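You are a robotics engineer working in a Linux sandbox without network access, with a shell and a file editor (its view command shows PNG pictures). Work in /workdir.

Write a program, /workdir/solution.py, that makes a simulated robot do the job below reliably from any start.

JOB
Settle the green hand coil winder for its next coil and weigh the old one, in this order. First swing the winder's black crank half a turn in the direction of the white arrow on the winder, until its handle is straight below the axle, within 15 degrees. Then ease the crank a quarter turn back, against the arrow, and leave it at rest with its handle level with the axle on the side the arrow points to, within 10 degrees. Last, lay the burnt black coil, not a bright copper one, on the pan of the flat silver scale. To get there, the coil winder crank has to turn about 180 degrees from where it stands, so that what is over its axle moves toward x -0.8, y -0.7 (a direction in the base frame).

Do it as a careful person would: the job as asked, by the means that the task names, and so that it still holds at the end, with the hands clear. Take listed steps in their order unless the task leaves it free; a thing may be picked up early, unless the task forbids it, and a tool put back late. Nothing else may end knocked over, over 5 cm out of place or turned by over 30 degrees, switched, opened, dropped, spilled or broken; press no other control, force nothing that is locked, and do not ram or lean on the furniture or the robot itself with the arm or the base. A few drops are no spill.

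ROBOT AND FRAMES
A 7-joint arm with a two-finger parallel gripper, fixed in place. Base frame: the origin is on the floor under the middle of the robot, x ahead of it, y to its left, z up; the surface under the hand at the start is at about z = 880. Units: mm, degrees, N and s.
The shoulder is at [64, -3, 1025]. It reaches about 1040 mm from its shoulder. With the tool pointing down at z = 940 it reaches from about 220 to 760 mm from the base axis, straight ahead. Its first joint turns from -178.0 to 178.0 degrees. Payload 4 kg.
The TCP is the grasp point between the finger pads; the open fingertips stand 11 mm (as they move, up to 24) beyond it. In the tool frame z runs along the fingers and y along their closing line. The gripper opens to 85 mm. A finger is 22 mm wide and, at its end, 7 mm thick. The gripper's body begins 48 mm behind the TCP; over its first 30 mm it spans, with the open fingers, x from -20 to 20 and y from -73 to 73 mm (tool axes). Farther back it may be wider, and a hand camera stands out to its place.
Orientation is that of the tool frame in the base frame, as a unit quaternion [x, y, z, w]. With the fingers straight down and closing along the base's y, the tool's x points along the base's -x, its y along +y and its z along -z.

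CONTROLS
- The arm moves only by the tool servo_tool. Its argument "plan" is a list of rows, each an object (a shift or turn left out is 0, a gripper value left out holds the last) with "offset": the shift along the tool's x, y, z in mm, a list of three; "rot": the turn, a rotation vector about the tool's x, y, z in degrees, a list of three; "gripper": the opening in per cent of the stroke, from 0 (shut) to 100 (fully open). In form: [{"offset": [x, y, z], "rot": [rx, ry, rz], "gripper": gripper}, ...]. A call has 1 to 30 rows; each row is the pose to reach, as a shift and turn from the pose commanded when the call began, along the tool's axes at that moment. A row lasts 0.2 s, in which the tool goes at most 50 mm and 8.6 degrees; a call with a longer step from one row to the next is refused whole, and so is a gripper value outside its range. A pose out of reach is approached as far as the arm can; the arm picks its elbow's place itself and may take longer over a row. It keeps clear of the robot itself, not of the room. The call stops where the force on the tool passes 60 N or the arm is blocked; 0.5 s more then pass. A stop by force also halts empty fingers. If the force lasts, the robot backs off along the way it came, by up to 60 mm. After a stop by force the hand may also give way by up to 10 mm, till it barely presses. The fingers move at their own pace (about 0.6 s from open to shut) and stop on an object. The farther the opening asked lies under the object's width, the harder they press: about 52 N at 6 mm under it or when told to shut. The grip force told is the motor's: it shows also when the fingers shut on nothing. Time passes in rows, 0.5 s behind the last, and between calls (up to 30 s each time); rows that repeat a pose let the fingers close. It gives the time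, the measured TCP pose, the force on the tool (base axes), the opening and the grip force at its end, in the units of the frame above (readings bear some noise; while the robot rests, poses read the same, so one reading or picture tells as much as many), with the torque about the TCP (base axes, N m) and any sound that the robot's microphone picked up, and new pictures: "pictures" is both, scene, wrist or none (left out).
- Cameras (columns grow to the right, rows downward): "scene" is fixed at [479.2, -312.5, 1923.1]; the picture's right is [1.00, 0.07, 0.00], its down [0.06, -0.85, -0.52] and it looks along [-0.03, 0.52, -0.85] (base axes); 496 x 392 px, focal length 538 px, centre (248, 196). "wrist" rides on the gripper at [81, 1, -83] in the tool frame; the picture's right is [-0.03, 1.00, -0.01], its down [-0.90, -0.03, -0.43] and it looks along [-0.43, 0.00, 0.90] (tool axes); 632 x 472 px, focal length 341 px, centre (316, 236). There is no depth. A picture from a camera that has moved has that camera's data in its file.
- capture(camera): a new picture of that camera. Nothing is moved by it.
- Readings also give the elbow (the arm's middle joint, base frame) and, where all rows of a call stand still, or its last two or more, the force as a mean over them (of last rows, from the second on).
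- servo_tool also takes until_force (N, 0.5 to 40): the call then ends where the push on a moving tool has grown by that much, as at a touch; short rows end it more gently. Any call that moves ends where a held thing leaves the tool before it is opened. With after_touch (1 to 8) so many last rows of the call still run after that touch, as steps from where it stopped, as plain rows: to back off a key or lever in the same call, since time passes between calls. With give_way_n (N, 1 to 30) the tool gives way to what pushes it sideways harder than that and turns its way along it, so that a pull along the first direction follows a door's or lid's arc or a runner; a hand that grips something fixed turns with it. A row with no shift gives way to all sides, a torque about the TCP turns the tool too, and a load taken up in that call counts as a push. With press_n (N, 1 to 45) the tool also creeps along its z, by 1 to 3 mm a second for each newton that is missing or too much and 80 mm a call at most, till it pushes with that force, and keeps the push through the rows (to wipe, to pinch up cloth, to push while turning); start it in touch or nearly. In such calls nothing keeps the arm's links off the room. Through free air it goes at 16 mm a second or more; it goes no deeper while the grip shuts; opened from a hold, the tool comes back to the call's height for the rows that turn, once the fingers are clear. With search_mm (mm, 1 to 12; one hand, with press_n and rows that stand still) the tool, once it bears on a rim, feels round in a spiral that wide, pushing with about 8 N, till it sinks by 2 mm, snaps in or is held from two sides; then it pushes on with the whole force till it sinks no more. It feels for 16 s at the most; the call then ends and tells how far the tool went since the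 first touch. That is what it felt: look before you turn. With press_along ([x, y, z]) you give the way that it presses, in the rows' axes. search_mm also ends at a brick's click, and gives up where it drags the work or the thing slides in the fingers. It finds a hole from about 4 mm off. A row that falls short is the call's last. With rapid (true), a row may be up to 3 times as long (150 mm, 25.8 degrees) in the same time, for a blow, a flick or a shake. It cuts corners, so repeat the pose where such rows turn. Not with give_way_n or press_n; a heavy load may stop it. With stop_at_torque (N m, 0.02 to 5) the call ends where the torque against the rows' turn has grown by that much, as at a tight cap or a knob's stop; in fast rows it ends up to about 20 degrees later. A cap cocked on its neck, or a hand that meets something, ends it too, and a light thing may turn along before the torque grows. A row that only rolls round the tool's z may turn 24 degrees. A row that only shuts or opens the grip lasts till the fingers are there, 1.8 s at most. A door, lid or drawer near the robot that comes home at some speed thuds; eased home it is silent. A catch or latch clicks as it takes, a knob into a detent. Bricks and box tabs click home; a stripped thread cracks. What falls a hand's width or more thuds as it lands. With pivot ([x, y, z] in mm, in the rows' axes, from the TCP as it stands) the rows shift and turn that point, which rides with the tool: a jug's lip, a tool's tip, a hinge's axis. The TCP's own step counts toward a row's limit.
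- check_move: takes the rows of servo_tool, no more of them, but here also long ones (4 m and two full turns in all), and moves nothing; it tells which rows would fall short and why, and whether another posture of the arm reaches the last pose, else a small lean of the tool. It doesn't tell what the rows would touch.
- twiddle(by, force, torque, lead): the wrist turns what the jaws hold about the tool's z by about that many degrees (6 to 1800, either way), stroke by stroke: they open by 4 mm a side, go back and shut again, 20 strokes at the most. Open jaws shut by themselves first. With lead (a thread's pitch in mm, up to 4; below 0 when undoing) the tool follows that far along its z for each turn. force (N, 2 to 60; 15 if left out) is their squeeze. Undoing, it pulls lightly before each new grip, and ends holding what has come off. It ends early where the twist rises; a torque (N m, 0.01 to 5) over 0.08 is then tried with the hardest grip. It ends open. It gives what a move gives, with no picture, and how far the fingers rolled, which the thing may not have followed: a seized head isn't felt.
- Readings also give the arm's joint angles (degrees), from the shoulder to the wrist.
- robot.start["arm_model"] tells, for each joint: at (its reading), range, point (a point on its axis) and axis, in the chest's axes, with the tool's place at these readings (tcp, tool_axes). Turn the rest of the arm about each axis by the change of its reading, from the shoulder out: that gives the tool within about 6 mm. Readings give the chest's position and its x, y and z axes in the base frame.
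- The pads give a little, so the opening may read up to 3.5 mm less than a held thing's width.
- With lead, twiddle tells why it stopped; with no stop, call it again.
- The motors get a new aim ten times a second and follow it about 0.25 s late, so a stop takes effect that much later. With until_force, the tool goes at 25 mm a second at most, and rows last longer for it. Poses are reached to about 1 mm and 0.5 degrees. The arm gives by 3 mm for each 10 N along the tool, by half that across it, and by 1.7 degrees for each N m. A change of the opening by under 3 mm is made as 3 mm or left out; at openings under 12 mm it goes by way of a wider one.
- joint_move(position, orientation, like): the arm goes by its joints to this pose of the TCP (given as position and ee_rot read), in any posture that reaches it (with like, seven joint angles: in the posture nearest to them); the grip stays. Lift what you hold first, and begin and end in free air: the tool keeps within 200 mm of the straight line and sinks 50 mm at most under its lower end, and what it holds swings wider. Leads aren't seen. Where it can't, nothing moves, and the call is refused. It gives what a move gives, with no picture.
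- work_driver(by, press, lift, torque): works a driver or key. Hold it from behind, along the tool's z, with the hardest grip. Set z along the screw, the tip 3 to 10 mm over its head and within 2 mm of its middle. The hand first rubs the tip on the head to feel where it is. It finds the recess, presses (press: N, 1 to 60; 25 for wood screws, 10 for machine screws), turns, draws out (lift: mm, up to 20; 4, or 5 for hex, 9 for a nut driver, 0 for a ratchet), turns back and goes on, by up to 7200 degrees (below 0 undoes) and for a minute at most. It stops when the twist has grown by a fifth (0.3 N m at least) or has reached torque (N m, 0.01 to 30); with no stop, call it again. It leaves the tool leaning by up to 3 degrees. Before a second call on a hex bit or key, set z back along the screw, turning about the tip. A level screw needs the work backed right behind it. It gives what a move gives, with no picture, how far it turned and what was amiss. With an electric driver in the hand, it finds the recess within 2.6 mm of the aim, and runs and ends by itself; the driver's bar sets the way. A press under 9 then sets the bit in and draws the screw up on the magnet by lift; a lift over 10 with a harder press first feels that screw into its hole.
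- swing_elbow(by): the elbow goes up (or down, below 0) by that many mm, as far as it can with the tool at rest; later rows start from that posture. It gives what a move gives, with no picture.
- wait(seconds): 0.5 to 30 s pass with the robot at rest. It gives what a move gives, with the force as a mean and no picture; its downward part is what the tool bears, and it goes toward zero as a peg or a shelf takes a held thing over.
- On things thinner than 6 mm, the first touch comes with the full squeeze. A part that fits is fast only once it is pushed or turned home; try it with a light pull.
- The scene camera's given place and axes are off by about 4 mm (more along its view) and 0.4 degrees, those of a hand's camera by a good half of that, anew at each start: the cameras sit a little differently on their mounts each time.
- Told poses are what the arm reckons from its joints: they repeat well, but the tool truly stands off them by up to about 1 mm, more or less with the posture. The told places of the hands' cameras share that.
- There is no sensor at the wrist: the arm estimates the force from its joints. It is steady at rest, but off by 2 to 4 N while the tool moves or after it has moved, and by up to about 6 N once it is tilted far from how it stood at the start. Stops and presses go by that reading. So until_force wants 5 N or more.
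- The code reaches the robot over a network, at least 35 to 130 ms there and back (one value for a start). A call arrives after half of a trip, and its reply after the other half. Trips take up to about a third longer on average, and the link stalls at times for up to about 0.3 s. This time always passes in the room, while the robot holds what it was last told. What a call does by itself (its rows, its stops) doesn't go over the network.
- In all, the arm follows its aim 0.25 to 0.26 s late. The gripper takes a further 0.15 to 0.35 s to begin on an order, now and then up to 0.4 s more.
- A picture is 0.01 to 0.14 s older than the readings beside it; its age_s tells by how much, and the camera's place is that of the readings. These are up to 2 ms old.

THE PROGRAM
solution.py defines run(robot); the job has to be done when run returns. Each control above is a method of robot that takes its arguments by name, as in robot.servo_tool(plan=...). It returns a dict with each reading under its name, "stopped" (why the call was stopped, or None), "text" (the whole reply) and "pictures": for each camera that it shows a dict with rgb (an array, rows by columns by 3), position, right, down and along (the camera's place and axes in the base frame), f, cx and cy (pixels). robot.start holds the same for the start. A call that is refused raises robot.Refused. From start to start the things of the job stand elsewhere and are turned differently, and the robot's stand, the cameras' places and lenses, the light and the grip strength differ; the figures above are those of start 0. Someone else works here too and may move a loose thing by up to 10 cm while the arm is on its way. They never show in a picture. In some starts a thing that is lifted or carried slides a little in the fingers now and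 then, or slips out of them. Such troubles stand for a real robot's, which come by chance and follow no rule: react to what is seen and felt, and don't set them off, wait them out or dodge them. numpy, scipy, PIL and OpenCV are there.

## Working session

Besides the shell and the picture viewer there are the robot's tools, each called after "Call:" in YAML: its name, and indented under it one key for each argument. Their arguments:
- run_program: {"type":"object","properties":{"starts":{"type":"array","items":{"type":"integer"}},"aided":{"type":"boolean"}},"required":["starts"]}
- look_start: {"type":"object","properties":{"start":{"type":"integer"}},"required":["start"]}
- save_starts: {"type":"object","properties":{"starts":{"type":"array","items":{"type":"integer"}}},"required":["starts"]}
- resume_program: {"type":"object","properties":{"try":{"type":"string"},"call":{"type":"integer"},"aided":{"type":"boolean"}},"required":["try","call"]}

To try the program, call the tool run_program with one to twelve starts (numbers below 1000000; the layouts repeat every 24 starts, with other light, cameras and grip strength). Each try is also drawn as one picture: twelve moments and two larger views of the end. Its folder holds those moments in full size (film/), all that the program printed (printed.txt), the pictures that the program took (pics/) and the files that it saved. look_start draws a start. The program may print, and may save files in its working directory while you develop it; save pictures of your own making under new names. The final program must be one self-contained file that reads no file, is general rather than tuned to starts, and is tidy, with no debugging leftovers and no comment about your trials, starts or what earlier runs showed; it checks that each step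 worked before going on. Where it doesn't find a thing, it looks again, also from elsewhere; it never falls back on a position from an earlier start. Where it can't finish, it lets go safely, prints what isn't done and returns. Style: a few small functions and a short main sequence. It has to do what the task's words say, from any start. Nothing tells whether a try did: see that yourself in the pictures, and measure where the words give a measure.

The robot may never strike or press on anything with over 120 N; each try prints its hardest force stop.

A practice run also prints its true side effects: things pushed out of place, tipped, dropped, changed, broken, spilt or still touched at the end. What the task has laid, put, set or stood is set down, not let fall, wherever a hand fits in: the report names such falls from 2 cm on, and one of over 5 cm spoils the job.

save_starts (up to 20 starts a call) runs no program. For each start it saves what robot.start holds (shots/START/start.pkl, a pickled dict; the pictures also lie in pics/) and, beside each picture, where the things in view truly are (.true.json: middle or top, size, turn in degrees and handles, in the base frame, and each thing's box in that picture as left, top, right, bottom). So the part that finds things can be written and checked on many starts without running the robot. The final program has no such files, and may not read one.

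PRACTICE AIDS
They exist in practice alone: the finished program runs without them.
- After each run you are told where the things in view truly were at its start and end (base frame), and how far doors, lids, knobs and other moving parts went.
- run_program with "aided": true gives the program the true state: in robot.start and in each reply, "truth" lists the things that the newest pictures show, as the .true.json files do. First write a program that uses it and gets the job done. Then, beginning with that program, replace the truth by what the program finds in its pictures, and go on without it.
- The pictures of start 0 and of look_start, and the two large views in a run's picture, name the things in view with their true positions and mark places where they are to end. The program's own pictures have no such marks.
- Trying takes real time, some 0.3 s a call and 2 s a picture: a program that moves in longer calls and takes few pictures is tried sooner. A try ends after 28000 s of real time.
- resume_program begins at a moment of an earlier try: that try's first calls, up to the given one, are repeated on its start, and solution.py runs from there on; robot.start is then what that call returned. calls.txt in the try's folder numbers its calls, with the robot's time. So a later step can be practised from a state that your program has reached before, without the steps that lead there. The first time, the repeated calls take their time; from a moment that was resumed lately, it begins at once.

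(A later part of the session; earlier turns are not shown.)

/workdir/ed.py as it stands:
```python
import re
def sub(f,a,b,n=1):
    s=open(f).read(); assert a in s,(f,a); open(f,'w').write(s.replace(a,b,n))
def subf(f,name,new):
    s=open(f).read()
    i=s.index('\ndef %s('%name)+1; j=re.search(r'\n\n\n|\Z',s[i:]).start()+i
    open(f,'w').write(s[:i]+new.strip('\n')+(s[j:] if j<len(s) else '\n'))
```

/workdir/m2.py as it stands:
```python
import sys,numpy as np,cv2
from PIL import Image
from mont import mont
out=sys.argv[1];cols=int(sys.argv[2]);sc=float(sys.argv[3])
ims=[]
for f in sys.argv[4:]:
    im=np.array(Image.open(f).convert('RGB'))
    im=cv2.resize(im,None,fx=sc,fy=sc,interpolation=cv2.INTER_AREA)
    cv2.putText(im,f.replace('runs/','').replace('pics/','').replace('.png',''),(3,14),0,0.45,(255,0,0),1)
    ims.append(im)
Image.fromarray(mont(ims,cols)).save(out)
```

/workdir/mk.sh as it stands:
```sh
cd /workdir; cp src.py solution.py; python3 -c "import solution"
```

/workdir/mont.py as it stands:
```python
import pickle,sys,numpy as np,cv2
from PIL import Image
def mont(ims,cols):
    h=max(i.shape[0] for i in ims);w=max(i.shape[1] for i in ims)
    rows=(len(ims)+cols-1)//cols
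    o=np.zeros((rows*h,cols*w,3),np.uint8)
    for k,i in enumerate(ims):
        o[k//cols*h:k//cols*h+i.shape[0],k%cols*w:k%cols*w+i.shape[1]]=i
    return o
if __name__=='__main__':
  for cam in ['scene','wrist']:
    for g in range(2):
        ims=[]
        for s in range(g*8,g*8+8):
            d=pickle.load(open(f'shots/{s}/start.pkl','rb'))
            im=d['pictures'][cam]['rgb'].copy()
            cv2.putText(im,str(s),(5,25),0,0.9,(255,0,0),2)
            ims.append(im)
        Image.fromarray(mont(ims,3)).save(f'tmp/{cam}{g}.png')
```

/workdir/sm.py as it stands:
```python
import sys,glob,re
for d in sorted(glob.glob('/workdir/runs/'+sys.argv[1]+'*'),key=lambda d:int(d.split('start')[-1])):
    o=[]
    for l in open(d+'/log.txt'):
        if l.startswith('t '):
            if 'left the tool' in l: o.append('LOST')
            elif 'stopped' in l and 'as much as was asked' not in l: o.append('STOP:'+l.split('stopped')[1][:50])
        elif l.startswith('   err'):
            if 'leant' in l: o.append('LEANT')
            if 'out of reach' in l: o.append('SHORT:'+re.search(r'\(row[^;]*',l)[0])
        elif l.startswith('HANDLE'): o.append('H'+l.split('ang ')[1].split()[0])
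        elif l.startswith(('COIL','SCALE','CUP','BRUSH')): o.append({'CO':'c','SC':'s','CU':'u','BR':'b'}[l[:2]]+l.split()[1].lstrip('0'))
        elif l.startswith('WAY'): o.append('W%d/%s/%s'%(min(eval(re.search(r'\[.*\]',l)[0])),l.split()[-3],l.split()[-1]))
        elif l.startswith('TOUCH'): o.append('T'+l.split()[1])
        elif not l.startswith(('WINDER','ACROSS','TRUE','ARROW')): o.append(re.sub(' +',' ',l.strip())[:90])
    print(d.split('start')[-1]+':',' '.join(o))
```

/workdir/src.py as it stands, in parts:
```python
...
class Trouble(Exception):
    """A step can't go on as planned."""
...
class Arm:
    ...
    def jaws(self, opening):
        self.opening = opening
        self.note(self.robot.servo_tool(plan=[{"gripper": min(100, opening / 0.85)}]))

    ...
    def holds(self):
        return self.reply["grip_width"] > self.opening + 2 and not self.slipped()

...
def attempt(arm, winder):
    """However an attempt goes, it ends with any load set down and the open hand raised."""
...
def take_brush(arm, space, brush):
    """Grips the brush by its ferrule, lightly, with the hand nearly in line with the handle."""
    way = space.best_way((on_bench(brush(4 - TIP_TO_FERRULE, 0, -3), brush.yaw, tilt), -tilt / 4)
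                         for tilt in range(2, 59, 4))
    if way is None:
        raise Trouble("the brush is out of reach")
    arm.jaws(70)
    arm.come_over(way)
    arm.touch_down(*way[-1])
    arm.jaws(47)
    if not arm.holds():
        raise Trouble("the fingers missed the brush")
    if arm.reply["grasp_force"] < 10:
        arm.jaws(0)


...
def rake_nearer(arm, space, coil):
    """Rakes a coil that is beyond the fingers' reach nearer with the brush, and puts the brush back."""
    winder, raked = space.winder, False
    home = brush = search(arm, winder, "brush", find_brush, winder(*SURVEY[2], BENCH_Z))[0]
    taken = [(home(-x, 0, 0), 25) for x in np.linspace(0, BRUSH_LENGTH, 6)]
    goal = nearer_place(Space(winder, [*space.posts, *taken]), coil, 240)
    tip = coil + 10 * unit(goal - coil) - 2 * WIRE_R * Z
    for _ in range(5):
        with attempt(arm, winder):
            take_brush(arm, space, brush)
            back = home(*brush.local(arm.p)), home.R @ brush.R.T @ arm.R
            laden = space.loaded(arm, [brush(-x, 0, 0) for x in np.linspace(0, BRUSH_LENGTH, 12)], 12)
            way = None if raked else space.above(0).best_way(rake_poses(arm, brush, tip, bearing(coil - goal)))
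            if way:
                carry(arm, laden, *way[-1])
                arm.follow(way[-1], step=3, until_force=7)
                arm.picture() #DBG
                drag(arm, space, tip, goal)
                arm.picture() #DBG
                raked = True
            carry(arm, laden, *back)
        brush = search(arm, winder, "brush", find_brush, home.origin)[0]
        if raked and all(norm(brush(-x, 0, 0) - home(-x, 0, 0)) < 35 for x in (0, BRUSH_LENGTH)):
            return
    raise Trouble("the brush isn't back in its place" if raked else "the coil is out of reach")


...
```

Call:
resume_program:
  try: "030_start124"
  call: 68

```text
start 124: the program ran to its end; ended at 238 s after 98 calls; force stops 0; side effects: none; picture: runs/032_start124/film.png
truly, at the start (base frame, mm): coil winder crank middle [534.0, 364.0, 1054.0], turned to 0.0 degrees (shut 0.0, open 360.0); burnt black coil middle [887.0, 747.0, 883.0], turned 115.0 degrees; wire scale pan top [618.0, -43.0, 895.0], turned -77.0 degrees; turn counter hand middle [499.0, 263.0, 1091.0], turned to 0.0 degrees (shut 0.0, open 360.0)
truly, at the end (base frame, mm): coil winder crank middle [527.0, 363.0, 1047.0], turned to 91.9 degrees (shut 0.0, open 360.0); burnt black coil middle [887.0, 747.0, 883.0], turned 115.0 degrees; wire scale pan top [618.0, -43.0, 895.0], turned -77.0 degrees; varnish brush middle [513.0, 648.0, 886.0], turned 175.0 degrees; tin varnish cup middle [633.0, 808.0, 923.0], turned 86.0 degrees
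truly, parts that move: coil winder crank turns from 0 (shut) to 360 (open) degrees: 0 at the start, 0 to 91.9 on the way, 91.9 at the end; turn counter hand turns from 0 (shut) to 360 (open) degrees: 0 at the start, 0 to 0 on the way, 0 at the end; winder wire reel turns from 0 (shut) to 360 (open) degrees: 91.9 at the start, 91.9 to 91.9 on the way, 91.9 at the end; vice jaw slides from 0 (shut) to 80 (open) mm: -0 at the start, -0 to -0 on the way, -0 at the end
```

```bash
cd /workdir && python3 sm.py 032; ls runs/032_start124
```

```text
124: b.76 RES try 47 4 W58/58/-58 T-1.8 RES grip 51.3 33.0 RES 8 51.3 0.0 RES 16 51.3 31.2 RES 25 51.3 30.5 RES 35 51.3 30.3 LOST RES 50 47.3 1.1 Attempt broken off: the arm was held up on its way. b.68 RES try 47 4 W39/58/-61 T-1.8 RES grip 51.7 32.9 RES 8 51.7 33.5 RES 16 51.7 32.6 RES 25 51.7 33.2 RES 35 51.7 33.5 RES 50 51.7 33.3 RES 70 51.7 33.1 LOST NOTE heard: thud RES 90 46.9 0.1 Attempt broken off: the arm was held up on its way. b.75 RES try 48 4 W34/58/-64 T-1.9 RES grip 51.3 19.3 RES 8 50.8 19.7 RES 16 50.8 19.8 RES 25 50.8 19.2 RES 35 50.8 19.9 RES 50 50.8 19.3 RES 70 50.8 19.4 RES 90 50.8 19.3 T2.4 b.70 RES try 48 4 W41/58/-64 T-1.8 RES grip 51.3 19.6 RES 8 51.3 19.0 RES 16 51.3 19.6 RES 25 51.3 19.4 RES 35 51.3 20.0 RES 50 51.3 19.2 RES 70 51.3 19.7 RES 90 51.3 19.4 T2.7
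calls.txt
film
film.png
log.txt
my_124_8.png
my_125_16.png
my_126_25.png
my_127_35.png
my_128_50.png
my_150_8.png
my_151_16.png
my_152_25.png
my_153_35.png
my_154_50.png
my_155_70.png
my_156_90.png
my_178_8.png
my_179_16.png
my_180_25.png
my_181_35.png
my_182_50.png
my_184_70.png
my_185_90.png
my_217_8.png
my_218_16.png
my_219_25.png
my_220_35.png
my_221_50.png
my_222_70.png
my_223_90.png
pics
printed.txt
solution.py
```

```bash
cd /workdir && python3 m2.py /tmp/a.png 4 0.55 runs/032_start124/my_{124_8,126_25,127_35,128_50,150_8,153_35,155_70,156_90}.png 2>&1 | tail -1
```

```text
(no output)
```

View /tmp/a.png

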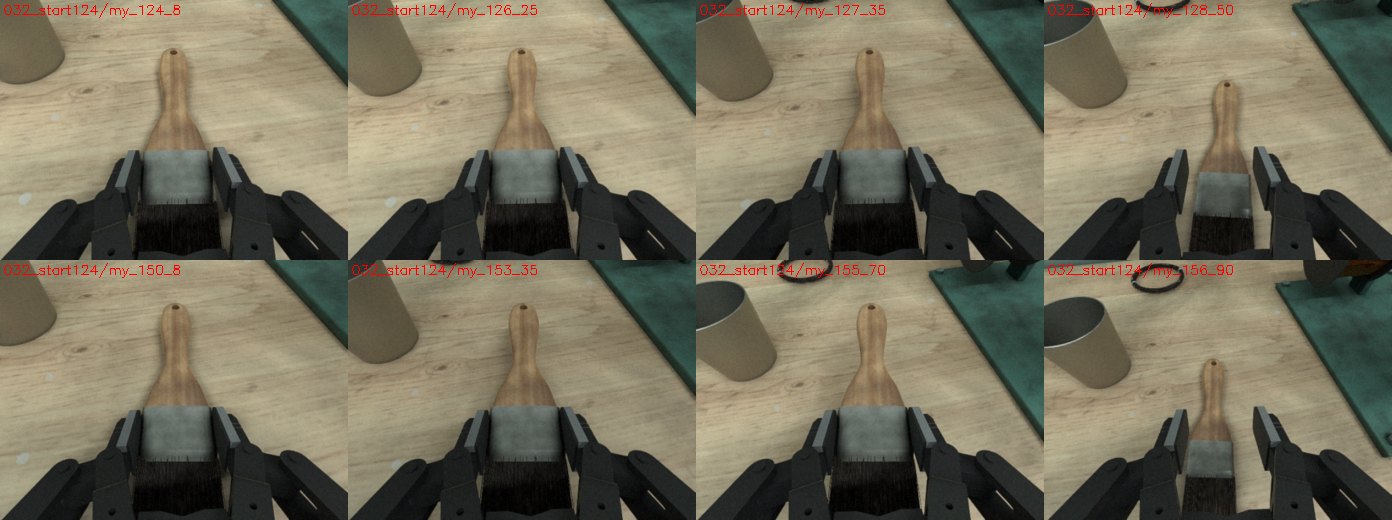

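```bash
cd /workdir && python3 - <<'E'
from ed import *
sub('src.py','''    arm.jaws(47)
    if not arm.holds():
        raise Trouble("the fingers missed the brush")
    if arm.reply["grasp_force"] < 10:
        arm.jaws(0)
''','''    for opening in (48, 45, 0):
        if not arm.holds() or arm.reply["grasp_force"] < 10:
            arm.jaws(opening)
    if not arm.holds():
        raise Trouble("the fingers missed the brush")
''')
sub('src.py','''    for _ in range(5):
        with attempt(arm, winder):
            take_brush''','''    for _ in range(12):
        with attempt(arm, winder):
            take_brush''')
E
sh mk.sh
```

```text
(no output)
```

Call:
run_program:
  starts: [124,196,220,244]

```text
start 124: the program ran to its end; ended at 460 s after 215 calls; force stops 0; side effects: varnish brush tipped; varnish brush was pushed out of place; picture: runs/033_start124/film.png
truly, at the start (base frame, mm): coil winder crank middle [534.0, 364.0, 1054.0], turned to 0.0 degrees (shut 0.0, open 360.0); burnt black coil middle [887.0, 747.0, 883.0], turned 115.0 degrees; wire scale pan top [618.0, -43.0, 895.0], turned -77.0 degrees; turn counter hand middle [499.0, 263.0, 1091.0], turned to 0.0 degrees (shut 0.0, open 360.0)
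truly, at the end (base frame, mm): coil winder crank middle [527.0, 363.0, 1047.0], turned to 90.3 degrees (shut 0.0, open 360.0); burnt black coil middle [613.0, -42.0, 901.0], turned 130.0 degrees; wire scale pan top [618.0, -43.0, 895.0], turned -77.0 degrees; turn counter hand middle [499.0, 263.0, 1091.0], turned to 0.9 degrees (shut 0.0, open 360.0); winder wire reel middle [771.0, 408.0, 978.0], turned to 90.3 degrees (shut 0.0, open 360.0); wire scale middle [601.0, -47.0, 886.0], turned -77.0 degrees
truly, parts that move: coil winder crank turns from 0 (shut) to 360 (open) degrees: 0 at the start, 0 to 178.5 on the way, 90.3 at the end; turn counter hand turns from 0 (shut) to 360 (open) degrees: 0 at the start, 0 to 1.8 on the way, 0.9 at the end; winder wire reel turns from 0 (shut) to 360 (open) degrees: 0 at the start, 0 to 178.5 on the way, 90.3 at the end; wire scale tare button slides from 0 (shut) to 2 (open) mm: -0 at the start, -0 to -0 on the way, -0 at the end; vice jaw slides from 0 (shut) to 80 (open) mm: -0 at the start, -0 to -0 on the way, -0 at the end; vice screw bar turns from 0 (shut) to 200 (open) degrees: -0 at the start, -0 to -0 on the way, -0 at the end

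start 196: the program ran to its end; ended at 248 s after 119 calls; force stops 0; side effects: none; picture: runs/033_start196/film.png
truly, at the start (base frame, mm): coil winder crank middle [534.0, 364.0, 1054.0], turned to 0.0 degrees (shut 0.0, open 360.0); burnt black coil middle [887.0, 747.0, 883.0], turned 115.0 degrees; wire scale pan top [618.0, -43.0, 895.0], turned -77.0 degrees; wire scale tare button middle [530.0, -120.0, 897.0], slid to -0.0 (shut 0.0, open 2.0)
truly, at the end (base frame, mm): coil winder crank middle [527.0, 363.0, 1048.0], turned to 90.0 degrees (shut 0.0, open 360.0); burnt black coil middle [616.0, -44.0, 901.0], turned 108.0 degrees; wire scale pan top [619.0, -43.0, 895.0], turned -77.0 degrees; turn counter hand middle [499.0, 263.0, 1091.0], turned to 0.9 degrees (shut 0.0, open 360.0); winder wire reel middle [771.0, 408.0, 978.0], turned to 90.0 degrees (shut 0.0, open 360.0); wire scale middle [601.0, -47.0, 886.0], turned -77.0 degrees
truly, parts that move: coil winder crank turns from 0 (shut) to 360 (open) degrees: 0 at the start, -0.5 to 180.3 on the way, 90 at the end; wire scale tare button slides from 0 (shut) to 2 (open) mm: -0 at the start, -0 to -0 on the way, -0 at the end; winder wire reel turns from 0 (shut) to 360 (open) degrees: 0 at the start, -0.5 to 180.3 on the way, 90 at the end; turn counter hand turns from 0 (shut) to 360 (open) degrees: 0 at the start, 0 to 1.8 on the way, 0.9 at the end; left side bench drawer slides from 0 (shut) to 415 (open) mm: 0 at the start, 0 to 0 on the way, 0 at the end; vice jaw slides from 0 (shut) to 80 (open) mm: -0 at the start, -0 to -0 on the way, -0 at the end; right side bench drawer slides from 0 (shut) to 415 (open) mm: 0 at the start, 0 to 0 on the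 way, 0 at the end

start 220: the program ran to its end; ended at 514 s after 231 calls; force stops 0; side effects: none; picture: runs/033_start220/film.png
truly, at the start (base frame, mm): coil winder crank middle [534.0, 364.0, 1054.0], turned to 0.0 degrees (shut 0.0, open 360.0); burnt black coil middle [888.0, 747.0, 883.0], turned 115.0 degrees; wire scale pan top [618.0, -43.0, 895.0], turned -77.0 degrees; turn counter hand middle [499.0, 263.0, 1091.0], turned to 0.0 degrees (shut 0.0, open 360.0)
truly, at the end (base frame, mm): coil winder crank middle [527.0, 363.0, 1047.0], turned to 90.3 degrees (shut 0.0, open 360.0); burnt black coil middle [616.0, -43.0, 901.0], turned 98.0 degrees; wire scale pan top [618.0, -43.0, 895.0], turned -77.0 degrees; turn counter hand middle [499.0, 263.0, 1091.0], turned to 0.9 degrees (shut 0.0, open 360.0); winder wire reel middle [771.0, 408.0, 978.0], turned to 90.3 degrees (shut 0.0, open 360.0); wire scale middle [601.0, -47.0, 886.0], turned -77.0 degrees
truly, parts that move: coil winder crank turns from 0 (shut) to 360 (open) degrees: 0 at the start, 0 to 176.7 on the way, 90.3 at the end; turn counter hand turns from 0 (shut) to 360 (open) degrees: 0 at the start, 0 to 1.8 on the way, 0.9 at the end; winder wire reel turns from 0 (shut) to 360 (open) degrees: 0 at the start, 0 to 176.7 on the way, 90.3 at the end; wire scale tare button slides from 0 (shut) to 2 (open) mm: -0 at the start, -0 to -0 on the way, -0 at the end; vice jaw slides from 0 (shut) to 80 (open) mm: -0 at the start, -0 to -0 on the way, -0 at the end

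start 244: the program ran to its end; ended at 293 s after 146 calls; force stops 0; side effects: none; picture: runs/033_start244/film.png
truly, at the start (base frame, mm): coil winder crank middle [534.0, 364.0, 1054.0], turned to 0.0 degrees (shut 0.0, open 360.0); burnt black coil middle [888.0, 747.0, 883.0], turned 115.0 degrees; wire scale pan top [618.0, -43.0, 895.0], turned -77.0 degrees; turn counter hand middle [499.0, 263.0, 1091.0], turned to 0.0 degrees (shut 0.0, open 360.0); wire scale tare button middle [530.0, -120.0, 897.0], slid to -0.0 (shut 0.0, open 2.0); wire scale middle [601.0, -47.0, 886.0], turned -77.0 degrees
truly, at the end (base frame, mm): coil winder crank middle [527.0, 363.0, 1048.0], turned to 88.6 degrees (shut 0.0, open 360.0); burnt black coil middle [616.0, -44.0, 901.0], turned 35.0 degrees; wire scale pan top [618.0, -43.0, 895.0], turned -77.0 degrees; turn counter hand middle [499.0, 263.0, 1091.0], turned to 0.9 degrees (shut 0.0, open 360.0); winder wire reel middle [771.0, 408.0, 978.0], turned to 88.6 degrees (shut 0.0, open 360.0); wire scale middle [601.0, -47.0, 886.0], turned -77.0 degrees
truly, parts that move: coil winder crank turns from 0 (shut) to 360 (open) degrees: 0 at the start, -0.2 to 181.2 on the way, 88.6 at the end; turn counter hand turns from 0 (shut) to 360 (open) degrees: 0 at the start, 0 to 1.8 on the way, 0.9 at the end; wire scale tare button slides from 0 (shut) to 2 (open) mm: -0 at the start, -0 to -0 on the way, -0 at the end; winder wire reel turns from 0 (shut) to 360 (open) degrees: 0 at the start, -0.2 to 181.2 on the way, 88.6 at the end; vice jaw slides from 0 (shut) to 80 (open) mm: -0 at the start, -0 to -0 on the way, -0 at the end; vice screw bar turns from 0 (shut) to 200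 (open) degrees: -0 at the start, -0 to -0 on the way, -0 at the end
```

```bash
cd /workdir && python3 sm.py 033
```

```text
124: H-0.1 H173.9 H177.8 H177.7 H87.6 s.79 c.77 c.75 u.30 W-40/12/-3 W-40/20/-50 b.90 b.76 W59/58/-58 T-1.9 W23/72/123 LOST NOTE heard: thud Attempt broken off: the load didn't get to its place. b.91 W40/58/-61 T-1.8 W23/72/123 DRAG [-285. 216. -164.] [24, 34, 45, 40, 30, 21, 6, -5] LOST T17.9 b.75 s.81 c.76 u.32 W-40/12/3 W-40/20/-50 b.91 b.74 W116/58/-51 T-1.7 W34/66/142 DRAG [-293. 202. -164.] [35, 50, 61, 60, 44, 28, 16, 7] T5.8 b.93 s.82 c.77 u.27 W-40/12/-17 W-11/62/-21 b.95 b.81 W116/58/-50 T-1.7 W68/56/114 DRAG [-290. 229. -164.] [74, 71, 66, 61, 53, 45, 38, 30] T2.4 b.81 s.82 c.80 c.79 u.29 W31/54/-33 c.58 T0.9 c.51 W31/54/14 LOST NOTE heard: thud Attempt broken off: the load didn't get to its place. s.82 c.77 u.29 W28/60/-33 c.56 T0.8 c.52 W28/60/25 s.44 T28.3 s.82 c.83 DONE [-1.8 -3.5 5.5] SHORT:(row 5: joint 6, 7 at its end (1 is at the shoulder) UNWIND H88.7
196: H-0.6 H-179.2 H-179.2 H90.4 s.79 c.77 c.77 u.49 W-40/12/-3 W-40/20/-50 b.90 b.90 W50/58/-58 T-4.0 W27/72/123 DRAG [-285. 208. -164.] [27, 36, 45, 35, 24, 15, -3, -12] T0.4 b.91 s.82 c.77 c.79 u.45 W17/60/-23 c.52 T-1.1 c.48 W30/60/25 s.42 T20.1 s.81 c.85 DONE [-0.3 -1.9 -3.5] SHORT:(row 5: joint 6, 7 at its end (1 is at the shoulder) UNWIND H90.4
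220: H0.0 H177.0 H176.9 H90.0 s.78 c.77 c.79 u.83 W-40/12/-3 W-40/20/-50 b.89 b.89 W53/58/-58 T-3.3 W23/72/123 LOST Attempt broken off: the load didn't get to its place. b.89 W51/58/-58 T-3.3 W22/72/124 LOST Attempt broken off: the load didn't get to its place. b.87 W54/58/-58 T-3.3 W23/72/124 LOST Attempt broken off: the load didn't get to its place. b.86 b.89 W14/26/-0 T-5.6 W-9/90/156 T4.0 b.87 W87/58/-54 T-3.3 W22/72/124 LOST Attempt broken off: the load didn't get to its place. b.93 b.88 W26/22/-22 T-5.4 W-16/89/154 T4.3 b.87 W86/58/-55 T-3.0 W23/72/124 LOST Attempt broken off: the load didn't get to its place. b.87 W43/54/-65 T-3.7 W13/74/123 DRAG [-294. 227. -164.] [19, 43, 52, 49, 38, 26, 12, -3] T1.7 b.87 s.83 c.80 c.78 u.82 W-40/18/3 W-11/62/-21 b.90 b.85 W45/58/-60 T-3.3 W67/56/114 DRAG [-288. 227. -164.] [75, 74, 69, 64, 56, 48, 39, 28] T1.2 b.87 s.83 c.79 c.79 u.80 W27/54/-23 c.52 T-0.5 c.45 W35/54/14 s.41 T22.0 s.83 c.87 DONE [0.8 0.1 5.5] H90.2
244: H-0.8 H-178.9 H-179.1 H83.8 H89.5 s.79 c.74 c.74 u.73 W-40/12/-3 W-40/20/-50 b.88 b.85 W44/58/-58 T-5.4 W27/72/124 DRAG [-284. 205. -164.] [28, 35, 44, 32, 21, 12, -7, -15] T-0.8 b.85 s.82 c.78 c.76 u.70 W-8/60/-13 W28/62/-31 c.53 T-2.2 DRAG [-296. 117. -164.] [27, 38, 50, 61, 59, 55, 47, 36] s.82 c.77 c.76 u.22 W27/18/27 c.58 T-0.7 c.56 W48/18/-6 s.53 T23.1 s.82 c.85 DONE [ 0.5 -1.9 -3.5] H90.0
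```

Call:
run_program:
  starts: [1008,1009,1010,1011,1013,1014,1015,1016,1017,1018,1019,1020]

```text
start 1008: the program ran to its end; ended at 224 s after 117 calls; force stops 0; side effects: none; picture: runs/034_start1008/film.png
truly, at the start (base frame, mm): coil winder crank middle [271.0, 377.0, 1056.0], turned to 0.0 degrees (shut 0.0, open 360.0); burnt black coil middle [541.0, 696.0, 885.0], turned 120.0 degrees; wire scale pan top [699.0, 72.0, 897.0], turned -67.0 degrees; wire scale tare button middle [625.0, -20.0, 899.0], slid to -0.0 (shut 0.0, open 2.0)
truly, at the end (base frame, mm): coil winder crank middle [266.0, 373.0, 1050.0], turned to 89.4 degrees (shut 0.0, open 360.0); burnt black coil middle [698.0, 71.0, 903.0], turned 73.0 degrees; wire scale pan top [699.0, 72.0, 897.0], turned -67.0 degrees; winder wire reel middle [436.0, 552.0, 980.0], turned to 89.4 degrees (shut 0.0, open 360.0)
truly, parts that move: coil winder crank turns from 0 (shut) to 360 (open) degrees: 0 at the start, -1.3 to 183.9 on the way, 89.4 at the end; wire scale tare button slides from 0 (shut) to 2 (open) mm: -0 at the start, -0 to -0 on the way, -0 at the end; winder wire reel turns from 0 (shut) to 360 (open) degrees: 0 at the start, -1.3 to 183.9 on the way, 89.4 at the end; turn counter hand turns from 0 (shut) to 360 (open) degrees: 0 at the start, 0 to 1.8 on the way, 0.9 at the end

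start 1009: the program ran to its end; ended at 148 s after 85 calls; force stops 0; side effects: none; picture: runs/034_start1009/film.png
truly, at the start (base frame, mm): coil winder crank middle [346.0, -272.0, 1047.0], turned to 0.0 degrees (shut 0.0, open 360.0); burnt black coil middle [728.0, -455.0, 876.0], turned 0.0 degrees; wire scale pan top [55.0, -568.0, 889.0], turned -151.0 degrees; turn counter hand middle [243.0, -298.0, 1084.0], turned to 0.0 degrees (shut 0.0, open 360.0); wire scale middle [47.0, -552.0, 880.0], turned -151.0 degrees; wire scale tare button middle [-43.0, -503.0, 890.0], slid to -0.0 (shut 0.0, open 2.0)
truly, at the end (base frame, mm): coil winder crank middle [342.0, -267.0, 1041.0], turned to 87.3 degrees (shut 0.0, open 360.0); burnt black coil middle [57.0, -569.0, 894.0], turned -81.0 degrees; wire scale pan top [55.0, -568.0, 889.0], turned -151.0 degrees; winder wire reel middle [512.0, -446.0, 971.0], turned to 87.3 degrees (shut 0.0, open 360.0); wire scale middle [47.0, -552.0, 880.0], turned -151.0 degrees
truly, parts that move: coil winder crank turns from 0 (shut) to 360 (open) degrees: 0 at the start, -0.6 to 184.1 on the way, 87.3 at the end; turn counter hand turns from 0 (shut) to 360 (open) degrees: 0 at the start, 0 to 1.8 on the way, 0.9 at the end; wire scale tare button slides from 0 (shut) to 2 (open) mm: -0 at the start, -0 to -0 on the way, -0 at the end; winder wire reel turns from 0 (shut) to 360 (open) degrees: 0 at the start, -0.6 to 184.1 on the way, 87.3 at the end

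start 1010: the program ran to its end; ended at 154 s after 87 calls; force stops 0; side effects: none; picture: runs/034_start1010/film.png
truly, at the start (base frame, mm): coil winder crank middle [376.0, -399.0, 1057.0], turned to 0.0 degrees (shut 0.0, open 360.0); burnt black coil middle [698.0, -439.0, 886.0], turned 126.0 degrees; wire scale pan top [53.0, -795.0, 898.0], turned -145.0 degrees; varnish brush middle [553.0, -158.0, 889.0], turned 179.0 degrees
truly, at the end (base frame, mm): coil winder crank middle [371.0, -395.0, 1050.0], turned to 91.1 degrees (shut 0.0, open 360.0); burnt black coil middle [53.0, -791.0, 904.0], turned 84.0 degrees; wire scale pan top [53.0, -795.0, 898.0], turned -145.0 degrees; winder wire reel middle [574.0, -536.0, 980.0], turned to 91.1 degrees (shut 0.0, open 360.0)
truly, parts that move: coil winder crank turns from 0 (shut) to 360 (open) degrees: 0 at the start, 0 to 179.3 on the way, 91.1 at the end; winder wire reel turns from 0 (shut) to 360 (open) degrees: 0 at the start, 0 to 179.3 on the way, 91.1 at the end; wire scale tare button slides from 0 (shut) to 2 (open) mm: -0 at the start, -0 to -0 on the way, -0 at the end; turn counter hand turns from 0 (shut) to 360 (open) degrees: 0 at the start, 0 to 1.8 on the way, 0.9 at the end

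start 1011: the program ran to its end; ended at 156 s after 87 calls; force stops 0; side effects: none; picture: runs/034_start1011/film.png
truly, at the start (base frame, mm): coil winder crank middle [362.0, 279.0, 1050.0], turned to 0.0 degrees (shut 0.0, open 360.0); burnt black coil middle [731.0, 360.0, 879.0], turned 155.0 degrees; wire scale pan top [498.0, -224.0, 892.0], turned -100.0 degrees; turn counter hand middle [325.0, 179.0, 1087.0], turned to 0.0 degrees (shut 0.0, open 360.0); winder wire reel middle [600.0, 316.0, 974.0], turned to 0.0 degrees (shut 0.0, open 360.0)
truly, at the end (base frame, mm): coil winder crank middle [356.0, 279.0, 1044.0], turned to 89.0 degrees (shut 0.0, open 360.0); burnt black coil middle [498.0, -225.0, 897.0], turned 86.0 degrees; turn counter hand middle [325.0, 179.0, 1087.0], turned to 0.9 degrees (shut 0.0, open 360.0); winder wire reel middle [600.0, 316.0, 974.0], turned to 89.0 degrees (shut 0.0, open 360.0)
truly, parts that move: coil winder crank turns from 0 (shut) to 360 (open) degrees: 0 at the start, 0 to 176.7 on the way, 89 at the end; turn counter hand turns from 0 (shut) to 360 (open) degrees: 0 at the start, 0 to 1.8 on the way, 0.9 at the end; winder wire reel turns from 0 (shut) to 360 (open) degrees: 0 at the start, 0 to 176.7 on the way, 89 at the end; wire scale tare button slides from 0 (shut) to 2 (open) mm: -0 at the start, -0 to -0 on the way, -0 at the end; socket switch turns from -7 (shut) to 7 (open) degrees: -7 at the start, -7 to -7 on the way, -7 at the end; right side bench drawer slides from 0 (shut) to 415 (open) mm: 0 at the start, 0 to 0 on the way, 0 at the end; second socket switch turns from -7 (shut) to 7 (open) degrees: 7 at the start, 7 to 7 on the way, 7 at the end; baking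 oven door turns from 0 (shut) to 110 (open) degrees: 0 at the start, 0 to 0 on the way, 0 at the end

start 1013: the program ran to its end; ended at 173 s after 99 calls; force stops 0; side effects: none; picture: runs/034_start1013/film.png
truly, at the start (base frame, mm): coil winder crank middle [336.0, -286.0, 1054.0], turned to 0.0 degrees (shut 0.0, open 360.0); burnt black coil middle [717.0, -407.0, 883.0], turned -75.0 degrees; wire scale pan top [48.0, -637.0, 895.0], turned -131.0 degrees; turn counter hand middle [236.0, -325.0, 1090.0], turned to 0.0 degrees (shut 0.0, open 360.0); wire scale middle [35.0, -626.0, 886.0], turned -131.0 degrees; wire scale tare button middle [-66.0, -610.0, 896.0], slid to -0.0 (shut 0.0, open 2.0)
truly, at the end (base frame, mm): coil winder crank middle [331.0, -282.0, 1047.0], turned to 95.1 degrees (shut 0.0, open 360.0); burnt black coil middle [48.0, -636.0, 901.0], turned -132.0 degrees; wire scale pan top [48.0, -637.0, 895.0], turned -131.0 degrees; winder wire reel middle [521.0, -441.0, 977.0], turned to 95.1 degrees (shut 0.0, open 360.0)
truly, parts that move: coil winder crank turns from 0 (shut) to 360 (open) degrees: 0 at the start, 0 to 178.1 on the way, 95.1 at the end; turn counter hand turns from 0 (shut) to 360 (open) degrees: 0 at the start, 0 to 1.8 on the way, 1 at the end; wire scale tare button slides from 0 (shut) to 2 (open) mm: -0 at the start, -0 to -0 on the way, -0 at the end; winder wire reel turns from 0 (shut) to 360 (open) degrees: 0 at the start, 0 to 178.1 on the way, 95.1 at the end

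start 1014: the program ran to its end; ended at 154 s after 89 calls; force stops 0; side effects: none; picture: runs/034_start1014/film.png
truly, at the start (base frame, mm): coil winder crank middle [498.0, -232.0, 1058.0], turned to 0.0 degrees (shut 0.0, open 360.0); burnt black coil middle [829.0, -209.0, 887.0], turned -170.0 degrees; wire scale pan top [240.0, -558.0, 899.0], turned -129.0 degrees; turn counter hand middle [399.0, -273.0, 1095.0], turned to 0.0 degrees (shut 0.0, open 360.0); wire scale tare button middle [124.0, -536.0, 900.0], slid to -0.0 (shut 0.0, open 2.0); wire scale middle [226.0, -547.0, 890.0], turned -129.0 degrees
truly, at the end (base frame, mm): coil winder crank middle [493.0, -228.0, 1051.0], turned to 90.9 degrees (shut 0.0, open 360.0); burnt black coil middle [241.0, -553.0, 905.0], turned 136.0 degrees; wire scale pan top [240.0, -558.0, 899.0], turned -129.0 degrees; winder wire reel middle [687.0, -382.0, 981.0], turned to 90.9 degrees (shut 0.0, open 360.0); wire scale middle [226.0, -547.0, 890.0], turned -129.0 degrees
truly, parts that move: coil winder crank turns from 0 (shut) to 360 (open) degrees: 0 at the start, -0.2 to 183.2 on the way, 90.9 at the end; turn counter hand turns from 0 (shut) to 360 (open) degrees: 0 at the start, 0 to 1.8 on the way, 0.9 at the end; wire scale tare button slides from 0 (shut) to 2 (open) mm: -0 at the start, -0 to -0 on the way, -0 at the end; winder wire reel turns from 0 (shut) to 360 (open) degrees: 0 at the start, -0.2 to 183.2 on the way, 90.9 at the end

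start 1015: the program ran to its end; ended at 224 s after 118 calls; force stops 0; side effects: none; picture: runs/034_start1015/film.png
truly, at the start (base frame, mm): coil winder crank middle [461.0, 13.0, 1062.0], turned to 0.0 degrees (shut 0.0, open 360.0); burnt black coil middle [866.0, 133.0, 891.0], turned -50.0 degrees; wire scale pan top [560.0, -489.0, 903.0], turned -87.0 degrees; turn counter hand middle [416.0, -84.0, 1099.0], turned to 0.0 degrees (shut 0.0, open 360.0); winder wire reel middle [701.0, 31.0, 985.0], turned to 0.0 degrees (shut 0.0, open 360.0); varnish brush middle [543.0, 233.0, 894.0], turned -155.0 degrees
truly, at the end (base frame, mm): coil winder crank middle [454.0, 13.0, 1056.0], turned to 89.4 degrees (shut 0.0, open 360.0); burnt black coil middle [557.0, -488.0, 909.0], turned -58.0 degrees; wire scale pan top [560.0, -489.0, 903.0], turned -87.0 degrees; winder wire reel middle [701.0, 31.0, 985.0], turned to 89.4 degrees (shut 0.0, open 360.0)
truly, parts that move: coil winder crank turns from 0 (shut) to 360 (open) degrees: 0 at the start, -0.7 to 180.4 on the way, 89.4 at the end; turn counter hand turns from 0 (shut) to 360 (open) degrees: 0 at the start, 0 to 1.8 on the way, 0.9 at the end; winder wire reel turns from 0 (shut) to 360 (open) degrees: 0 at the start, -0.7 to 180.4 on the way, 89.4 at the end; wire scale tare button slides from 0 (shut) to 2 (open) mm: -0 at the start, -0 to -0 on the way, -0 at the end; left side bench drawer slides from 0 (shut) to 415 (open) mm: 0 at the start, 0 to 0 on the way, 0 at the end

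start 1016: the program ran to its end; ended at 156 s after 87 calls; force stops 0; side effects: none; picture: runs/034_start1016/film.png
truly, at the start (base frame, mm): coil winder crank middle [390.0, -230.0, 1055.0], turned to 0.0 degrees (shut 0.0, open 360.0); burnt black coil middle [770.0, -340.0, 884.0], turned 143.0 degrees; wire scale pan top [126.0, -541.0, 896.0], turned -130.0 degrees; turn counter hand middle [289.0, -266.0, 1092.0], turned to 0.0 degrees (shut 0.0, open 360.0); winder wire reel middle [572.0, -388.0, 978.0], turned to 0.0 degrees (shut 0.0, open 360.0)
truly, at the end (base frame, mm): coil winder crank middle [385.0, -225.0, 1049.0], turned to 88.3 degrees (shut 0.0, open 360.0); burnt black coil middle [127.0, -540.0, 902.0], turned 92.0 degrees; wire scale pan top [126.0, -541.0, 896.0], turned -130.0 degrees; winder wire reel middle [572.0, -388.0, 978.0], turned to 88.3 degrees (shut 0.0, open 360.0); wire scale middle [112.0, -529.0, 887.0], turned -130.0 degrees
truly, parts that move: coil winder crank turns from 0 (shut) to 360 (open) degrees: 0 at the start, -0.6 to 184.4 on the way, 88.3 at the end; turn counter hand turns from 0 (shut) to 360 (open) degrees: 0 at the start, 0 to 1.8 on the way, 0.9 at the end; winder wire reel turns from 0 (shut) to 360 (open) degrees: 0 at the start, -0.6 to 184.4 on the way, 88.3 at the end; wire scale tare button slides from 0 (shut) to 2 (open) mm: -0 at the start, -0 to -0 on the way, -0 at the end

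start 1017: the program ran to its end; ended at 194 s after 107 calls; force stops 0; side effects: none; picture: runs/034_start1017/film.png
truly, at the start (base frame, mm): coil winder crank middle [284.0, 301.0, 1066.0], turned to 0.0 degrees (shut 0.0, open 360.0); burnt black coil middle [650.0, 459.0, 895.0], turned -167.0 degrees; wire scale pan top [414.0, -184.0, 907.0], turned -81.0 degrees; winder wire reel middle [523.0, 329.0, 989.0], turned to 0.0 degrees (shut 0.0, open 360.0)
truly, at the end (base frame, mm): coil winder crank middle [277.0, 301.0, 1059.0], turned to 89.5 degrees (shut 0.0, open 360.0); burnt black coil middle [415.0, -183.0, 913.0], turned 144.0 degrees; wire scale pan top [414.0, -184.0, 907.0], turned -81.0 degrees; winder wire reel middle [523.0, 329.0, 989.0], turned to 89.5 degrees (shut 0.0, open 360.0)
truly, parts that move: coil winder crank turns from 0 (shut) to 360 (open) degrees: 0 at the start, -0.2 to 180.6 on the way, 89.5 at the end; winder wire reel turns from 0 (shut) to 360 (open) degrees: 0 at the start, -0.2 to 180.6 on the way, 89.5 at the end; turn counter hand turns from 0 (shut) to 360 (open) degrees: 0 at the start, 0 to 1.8 on the way, 0.9 at the end; wire scale tare button slides from 0 (shut) to 2 (open) mm: -0 at the start, -0 to -0 on the way, -0 at the end; left side bench drawer slides from 0 (shut) to 415 (open) mm: 0 at the start, 0 to 0 on the way, 0 at the end; right side bench drawer slides from 0 (shut) to 415 (open) mm: 0 at the start, 0 to 0 on the way, 0 at the end; baking oven door turns from 0 (shut) to 110 (open) degrees: 0 at the start, 0 to 0 on the way, 0 at the end

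start 1018: the program ran to its end; ended at 227 s after 122 calls; force stops 0; side effects: none; picture: runs/034_start1018/film.png
truly, at the start (base frame, mm): coil winder crank middle [437.0, 249.0, 1061.0], turned to 0.0 degrees (shut 0.0, open 360.0); burnt black coil middle [856.0, 483.0, 890.0], turned 50.0 degrees; wire scale pan top [612.0, -246.0, 903.0], turned -99.0 degrees; turn counter hand middle [402.0, 148.0, 1098.0], turned to 0.0 degrees (shut 0.0, open 360.0)
truly, at the end (base frame, mm): coil winder crank middle [430.0, 248.0, 1055.0], turned to 90.1 degrees (shut 0.0, open 360.0); burnt black coil middle [610.0, -243.0, 908.0], turned -39.0 degrees; wire scale pan top [612.0, -246.0, 903.0], turned -99.0 degrees; winder wire reel middle [674.0, 291.0, 985.0], turned to 90.1 degrees (shut 0.0, open 360.0)
truly, parts that move: coil winder crank turns from 0 (shut) to 360 (open) degrees: 0 at the start, -0.5 to 182.8 on the way, 90.1 at the end; turn counter hand turns from 0 (shut) to 360 (open) degrees: 0 at the start, 0 to 1.8 on the way, 0.9 at the end; winder wire reel turns from 0 (shut) to 360 (open) degrees: 0 at the start, -0.5 to 182.8 on the way, 90.1 at the end; wire scale tare button slides from 0 (shut) to 2 (open) mm: -0 at the start, -0 to -0 on the way, -0 at the end; baking oven door turns from 0 (shut) to 110 (open) degrees: 0 at the start, 0 to 0 on the way, 0 at the end

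start 1019: the program ran to its end; ended at 176 s after 100 calls; force stops 0; side effects: none; picture: runs/034_start1019/film.png
truly, at the start (base frame, mm): coil winder crank middle [546.0, 3.0, 1053.0], turned to 0.0 degrees (shut 0.0, open 360.0); burnt black coil middle [594.0, 169.0, 882.0], turned -102.0 degrees; wire scale pan top [575.0, -412.0, 894.0], turned -100.0 degrees; turn counter hand middle [497.0, -92.0, 1090.0], turned to 0.0 degrees (shut 0.0, open 360.0); varnish brush middle [546.0, 289.0, 885.0], turned -179.0 degrees
truly, at the end (base frame, mm): coil winder crank middle [540.0, 4.0, 1046.0], turned to 95.6 degrees (shut 0.0, open 360.0); burnt black coil middle [573.0, -408.0, 900.0], turned -150.0 degrees; wire scale pan top [575.0, -412.0, 894.0], turned -100.0 degrees; winder wire reel middle [787.0, 13.0, 976.0], turned to 95.6 degrees (shut 0.0, open 360.0); wire scale middle [558.0, -408.0, 885.0], turned -100.0 degrees
truly, parts that move: coil winder crank turns from 0 (shut) to 360 (open) degrees: 0 at the start, 0 to 175.4 on the way, 95.6 at the end; turn counter hand turns from 0 (shut) to 360 (open) degrees: 0 at the start, 0 to 1.8 on the way, 1 at the end; winder wire reel turns from 0 (shut) to 360 (open) degrees: 0 at the start, 0 to 175.4 on the way, 95.6 at the end; wire scale tare button slides from 0 (shut) to 2 (open) mm: -0 at the start, -0 to -0 on the way, -0 at the end

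start 1020: the program ran to its end; ended at 157 s after 87 calls; force stops 0; side effects: none; picture: runs/034_start1020/film.png
truly, at the start (base frame, mm): coil winder crank middle [523.0, 75.0, 1058.0], turned to 0.0 degrees (shut 0.0, open 360.0); burnt black coil middle [770.0, 275.0, 887.0], turned 17.0 degrees; wire scale pan top [581.0, -422.0, 900.0], turned -83.0 degrees
truly, at the end (base frame, mm): coil winder crank middle [517.0, 75.0, 1052.0], turned to 93.1 degrees (shut 0.0, open 360.0); burnt black coil middle [581.0, -418.0, 905.0], turned -24.0 degrees; wire scale pan top [581.0, -422.0, 900.0], turned -83.0 degrees; winder wire reel middle [760.0, 120.0, 982.0], turned to 93.1 degrees (shut 0.0, open 360.0)
truly, parts that move: coil winder crank turns from 0 (shut) to 360 (open) degrees: 0 at the start, 0 to 176.6 on the way, 93.1 at the end; winder wire reel turns from 0 (shut) to 360 (open) degrees: 0 at the start, 0 to 176.6 on the way, 93.1 at the end; turn counter hand turns from 0 (shut) to 360 (open) degrees: 0 at the start, 0 to 1.8 on the way, 0.9 at the end; wire scale tare button slides from 0 (shut) to 2 (open) mm: -0 at the start, -0 to -0 on the way, -0 at the end
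```

```bash
cd /workdir && python3 sm.py 034
```

```text
1008: H-0.2 H-176.9 H-176.8 H89.3 s.90 c.79 c.78 u.54 W21/42/-24 c.59 T-0.9 c.50 W44/42/16 LOST Attempt broken off: the load didn't get to its place. s.90 c.79 u.52 W34/36/-14 c.60 T-0.7 c.55 W30/36/-5 LOST Attempt broken off: the load didn't get to its place. s.90 c.78 u.57 W26/42/-14 c.57 T-1.1 c.47 W42/42/16 s.43 T23.1 s.91 c.87 DONE [ 0.1 1. -3.5] H89.7
1009: H-0.2 H-176.6 H-176.5 H87.8 s.87 c.77 u.33 W26/18/27 c.60 T-1.0 c.51 W45/18/-5 s.46 T23.2 s.86 c.84 DONE [-1.2 2.1 5.5] H88.1
1010: H-0.5 H179.8 H179.8 H91.4 s.85 s.89 c.79 u.74 W29/18/-4 c.58 T-0.2 c.52 W25/18/6 s.46 T23.8 s.88 c.87 DONE [-4.1 -2.5 5.5] H91.5
1011: H-1.0 H176.8 H177.5 H89.2 s.85 c.78 c.78 u.50 W25/48/34 c.52 T-0.8 c.47 W33/48/16 s.41 T21.9 s.85 c.84 DONE [2.1 0.9 5.5] H90.2
1013: H-0.7 H173.6 H178.5 H178.5 H93.5 s.86 c.76 u.76 W30/18/-4 c.61 T1.1 c.41 W46/18/-5 s.45 T25.0 s.87 c.86 DONE [-1.1 0.1 5.5] H93.6
1014: H0.7 H-177.1 H-177.8 H90.9 s.80 s.82 c.81 c.80 u.85 W25/18/-6 c.62 T0.2 c.37 W82/18/5 s.47 T23.9 s.82 c.85 DONE [-5.2 -1.7 -3.5] H91.6
1015: H-0.3 H-179.4 H-179.4 H88.5 s.83 c.79 c.81 u.20 W37/42/-4 c.55 T-0.8 c.51 W50/42/16 LOST Attempt broken off: the load didn't get to its place. s.86 c.80 u.16 W29/42/6 c.55 T-1.0 c.50 W50/42/16 LOST NOTE heard: thud Attempt broken off: the load didn't get to its place. s.86 c.79 c.80 u.00 W32/12/-5 c.52 T-0.4 c.32 W49/12/5 s.32 T23.2 s.86 c.85 DONE [ 0.8 -2. -3.5] H89.1
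1016: H-0.3 H-176.3 H-176.3 H89.2 s.81 s.83 c.78 u.61 W40/18/-4 c.59 T-1.0 c.41 W37/18/-6 s.48 T22.9 s.82 c.86 DONE [-2.1 0.3 5.5] H89.6
1017: H-0.5 H-179.4 H-179.4 H89.9 s.88 c.81 c.79 u.33 W29/30/-4 c.59 T-0.7 c.52 W29/30/-8 LOST NOTE heard: thud Attempt broken off: the load didn't get to its place. s.87 c.37 c.15 c.44 c.73 u.11 W29/24/-15 c.54 T-0.3 c.35 W29/24/8 s.40 T23.8 s.88 c.86 DONE [0.1 2.1 5.5] H89.7
1018: H-0.1 H-178.1 H-178.2 H90.4 s.89 c.71 c.71 u.78 W7/48/-17 W16/44/-1 c.52 T-0.7 DRAG [-289. 258. -164.] [17, 25, 24, 22, 23, 24, 24, 23] s.89 c.80 c.81 u.80 W34/18/-4 c.56 T-0.0 c.29 W63/18/-5 LOST Attempt broken off: the load didn't get to its place. s.89 c.18 c.78 c.81 u.06 W49/18/25 c.60 T-0.0 c.49 W68/18/5 s.46 T27.8 s.89 c.86 DONE [-2.7 -0.1 5.5] H90.3
1019: H-0.2 H175.6 H175.2 H95.3 s.84 c.71 c.79 u.55 W45/12/-6 c.76 Attempt broken off: the coil has moved. s.87 c.82 c.82 u.56 W53/12/-15 c.61 T1.0 c.48 W36/12/-5 s.58 T24.4 s.87 c.90 DONE [-2.5 -2.2 5.5] H94.9
1020: H0.1 H176.3 H176.6 H91.8 s.86 s.88 c.84 u.40 W28/18/-4 c.62 T2.8 c.49 W33/18/-5 s.57 T27.4 s.87 c.85 DONE [-2.9 2.2 5.5] H91.6
```

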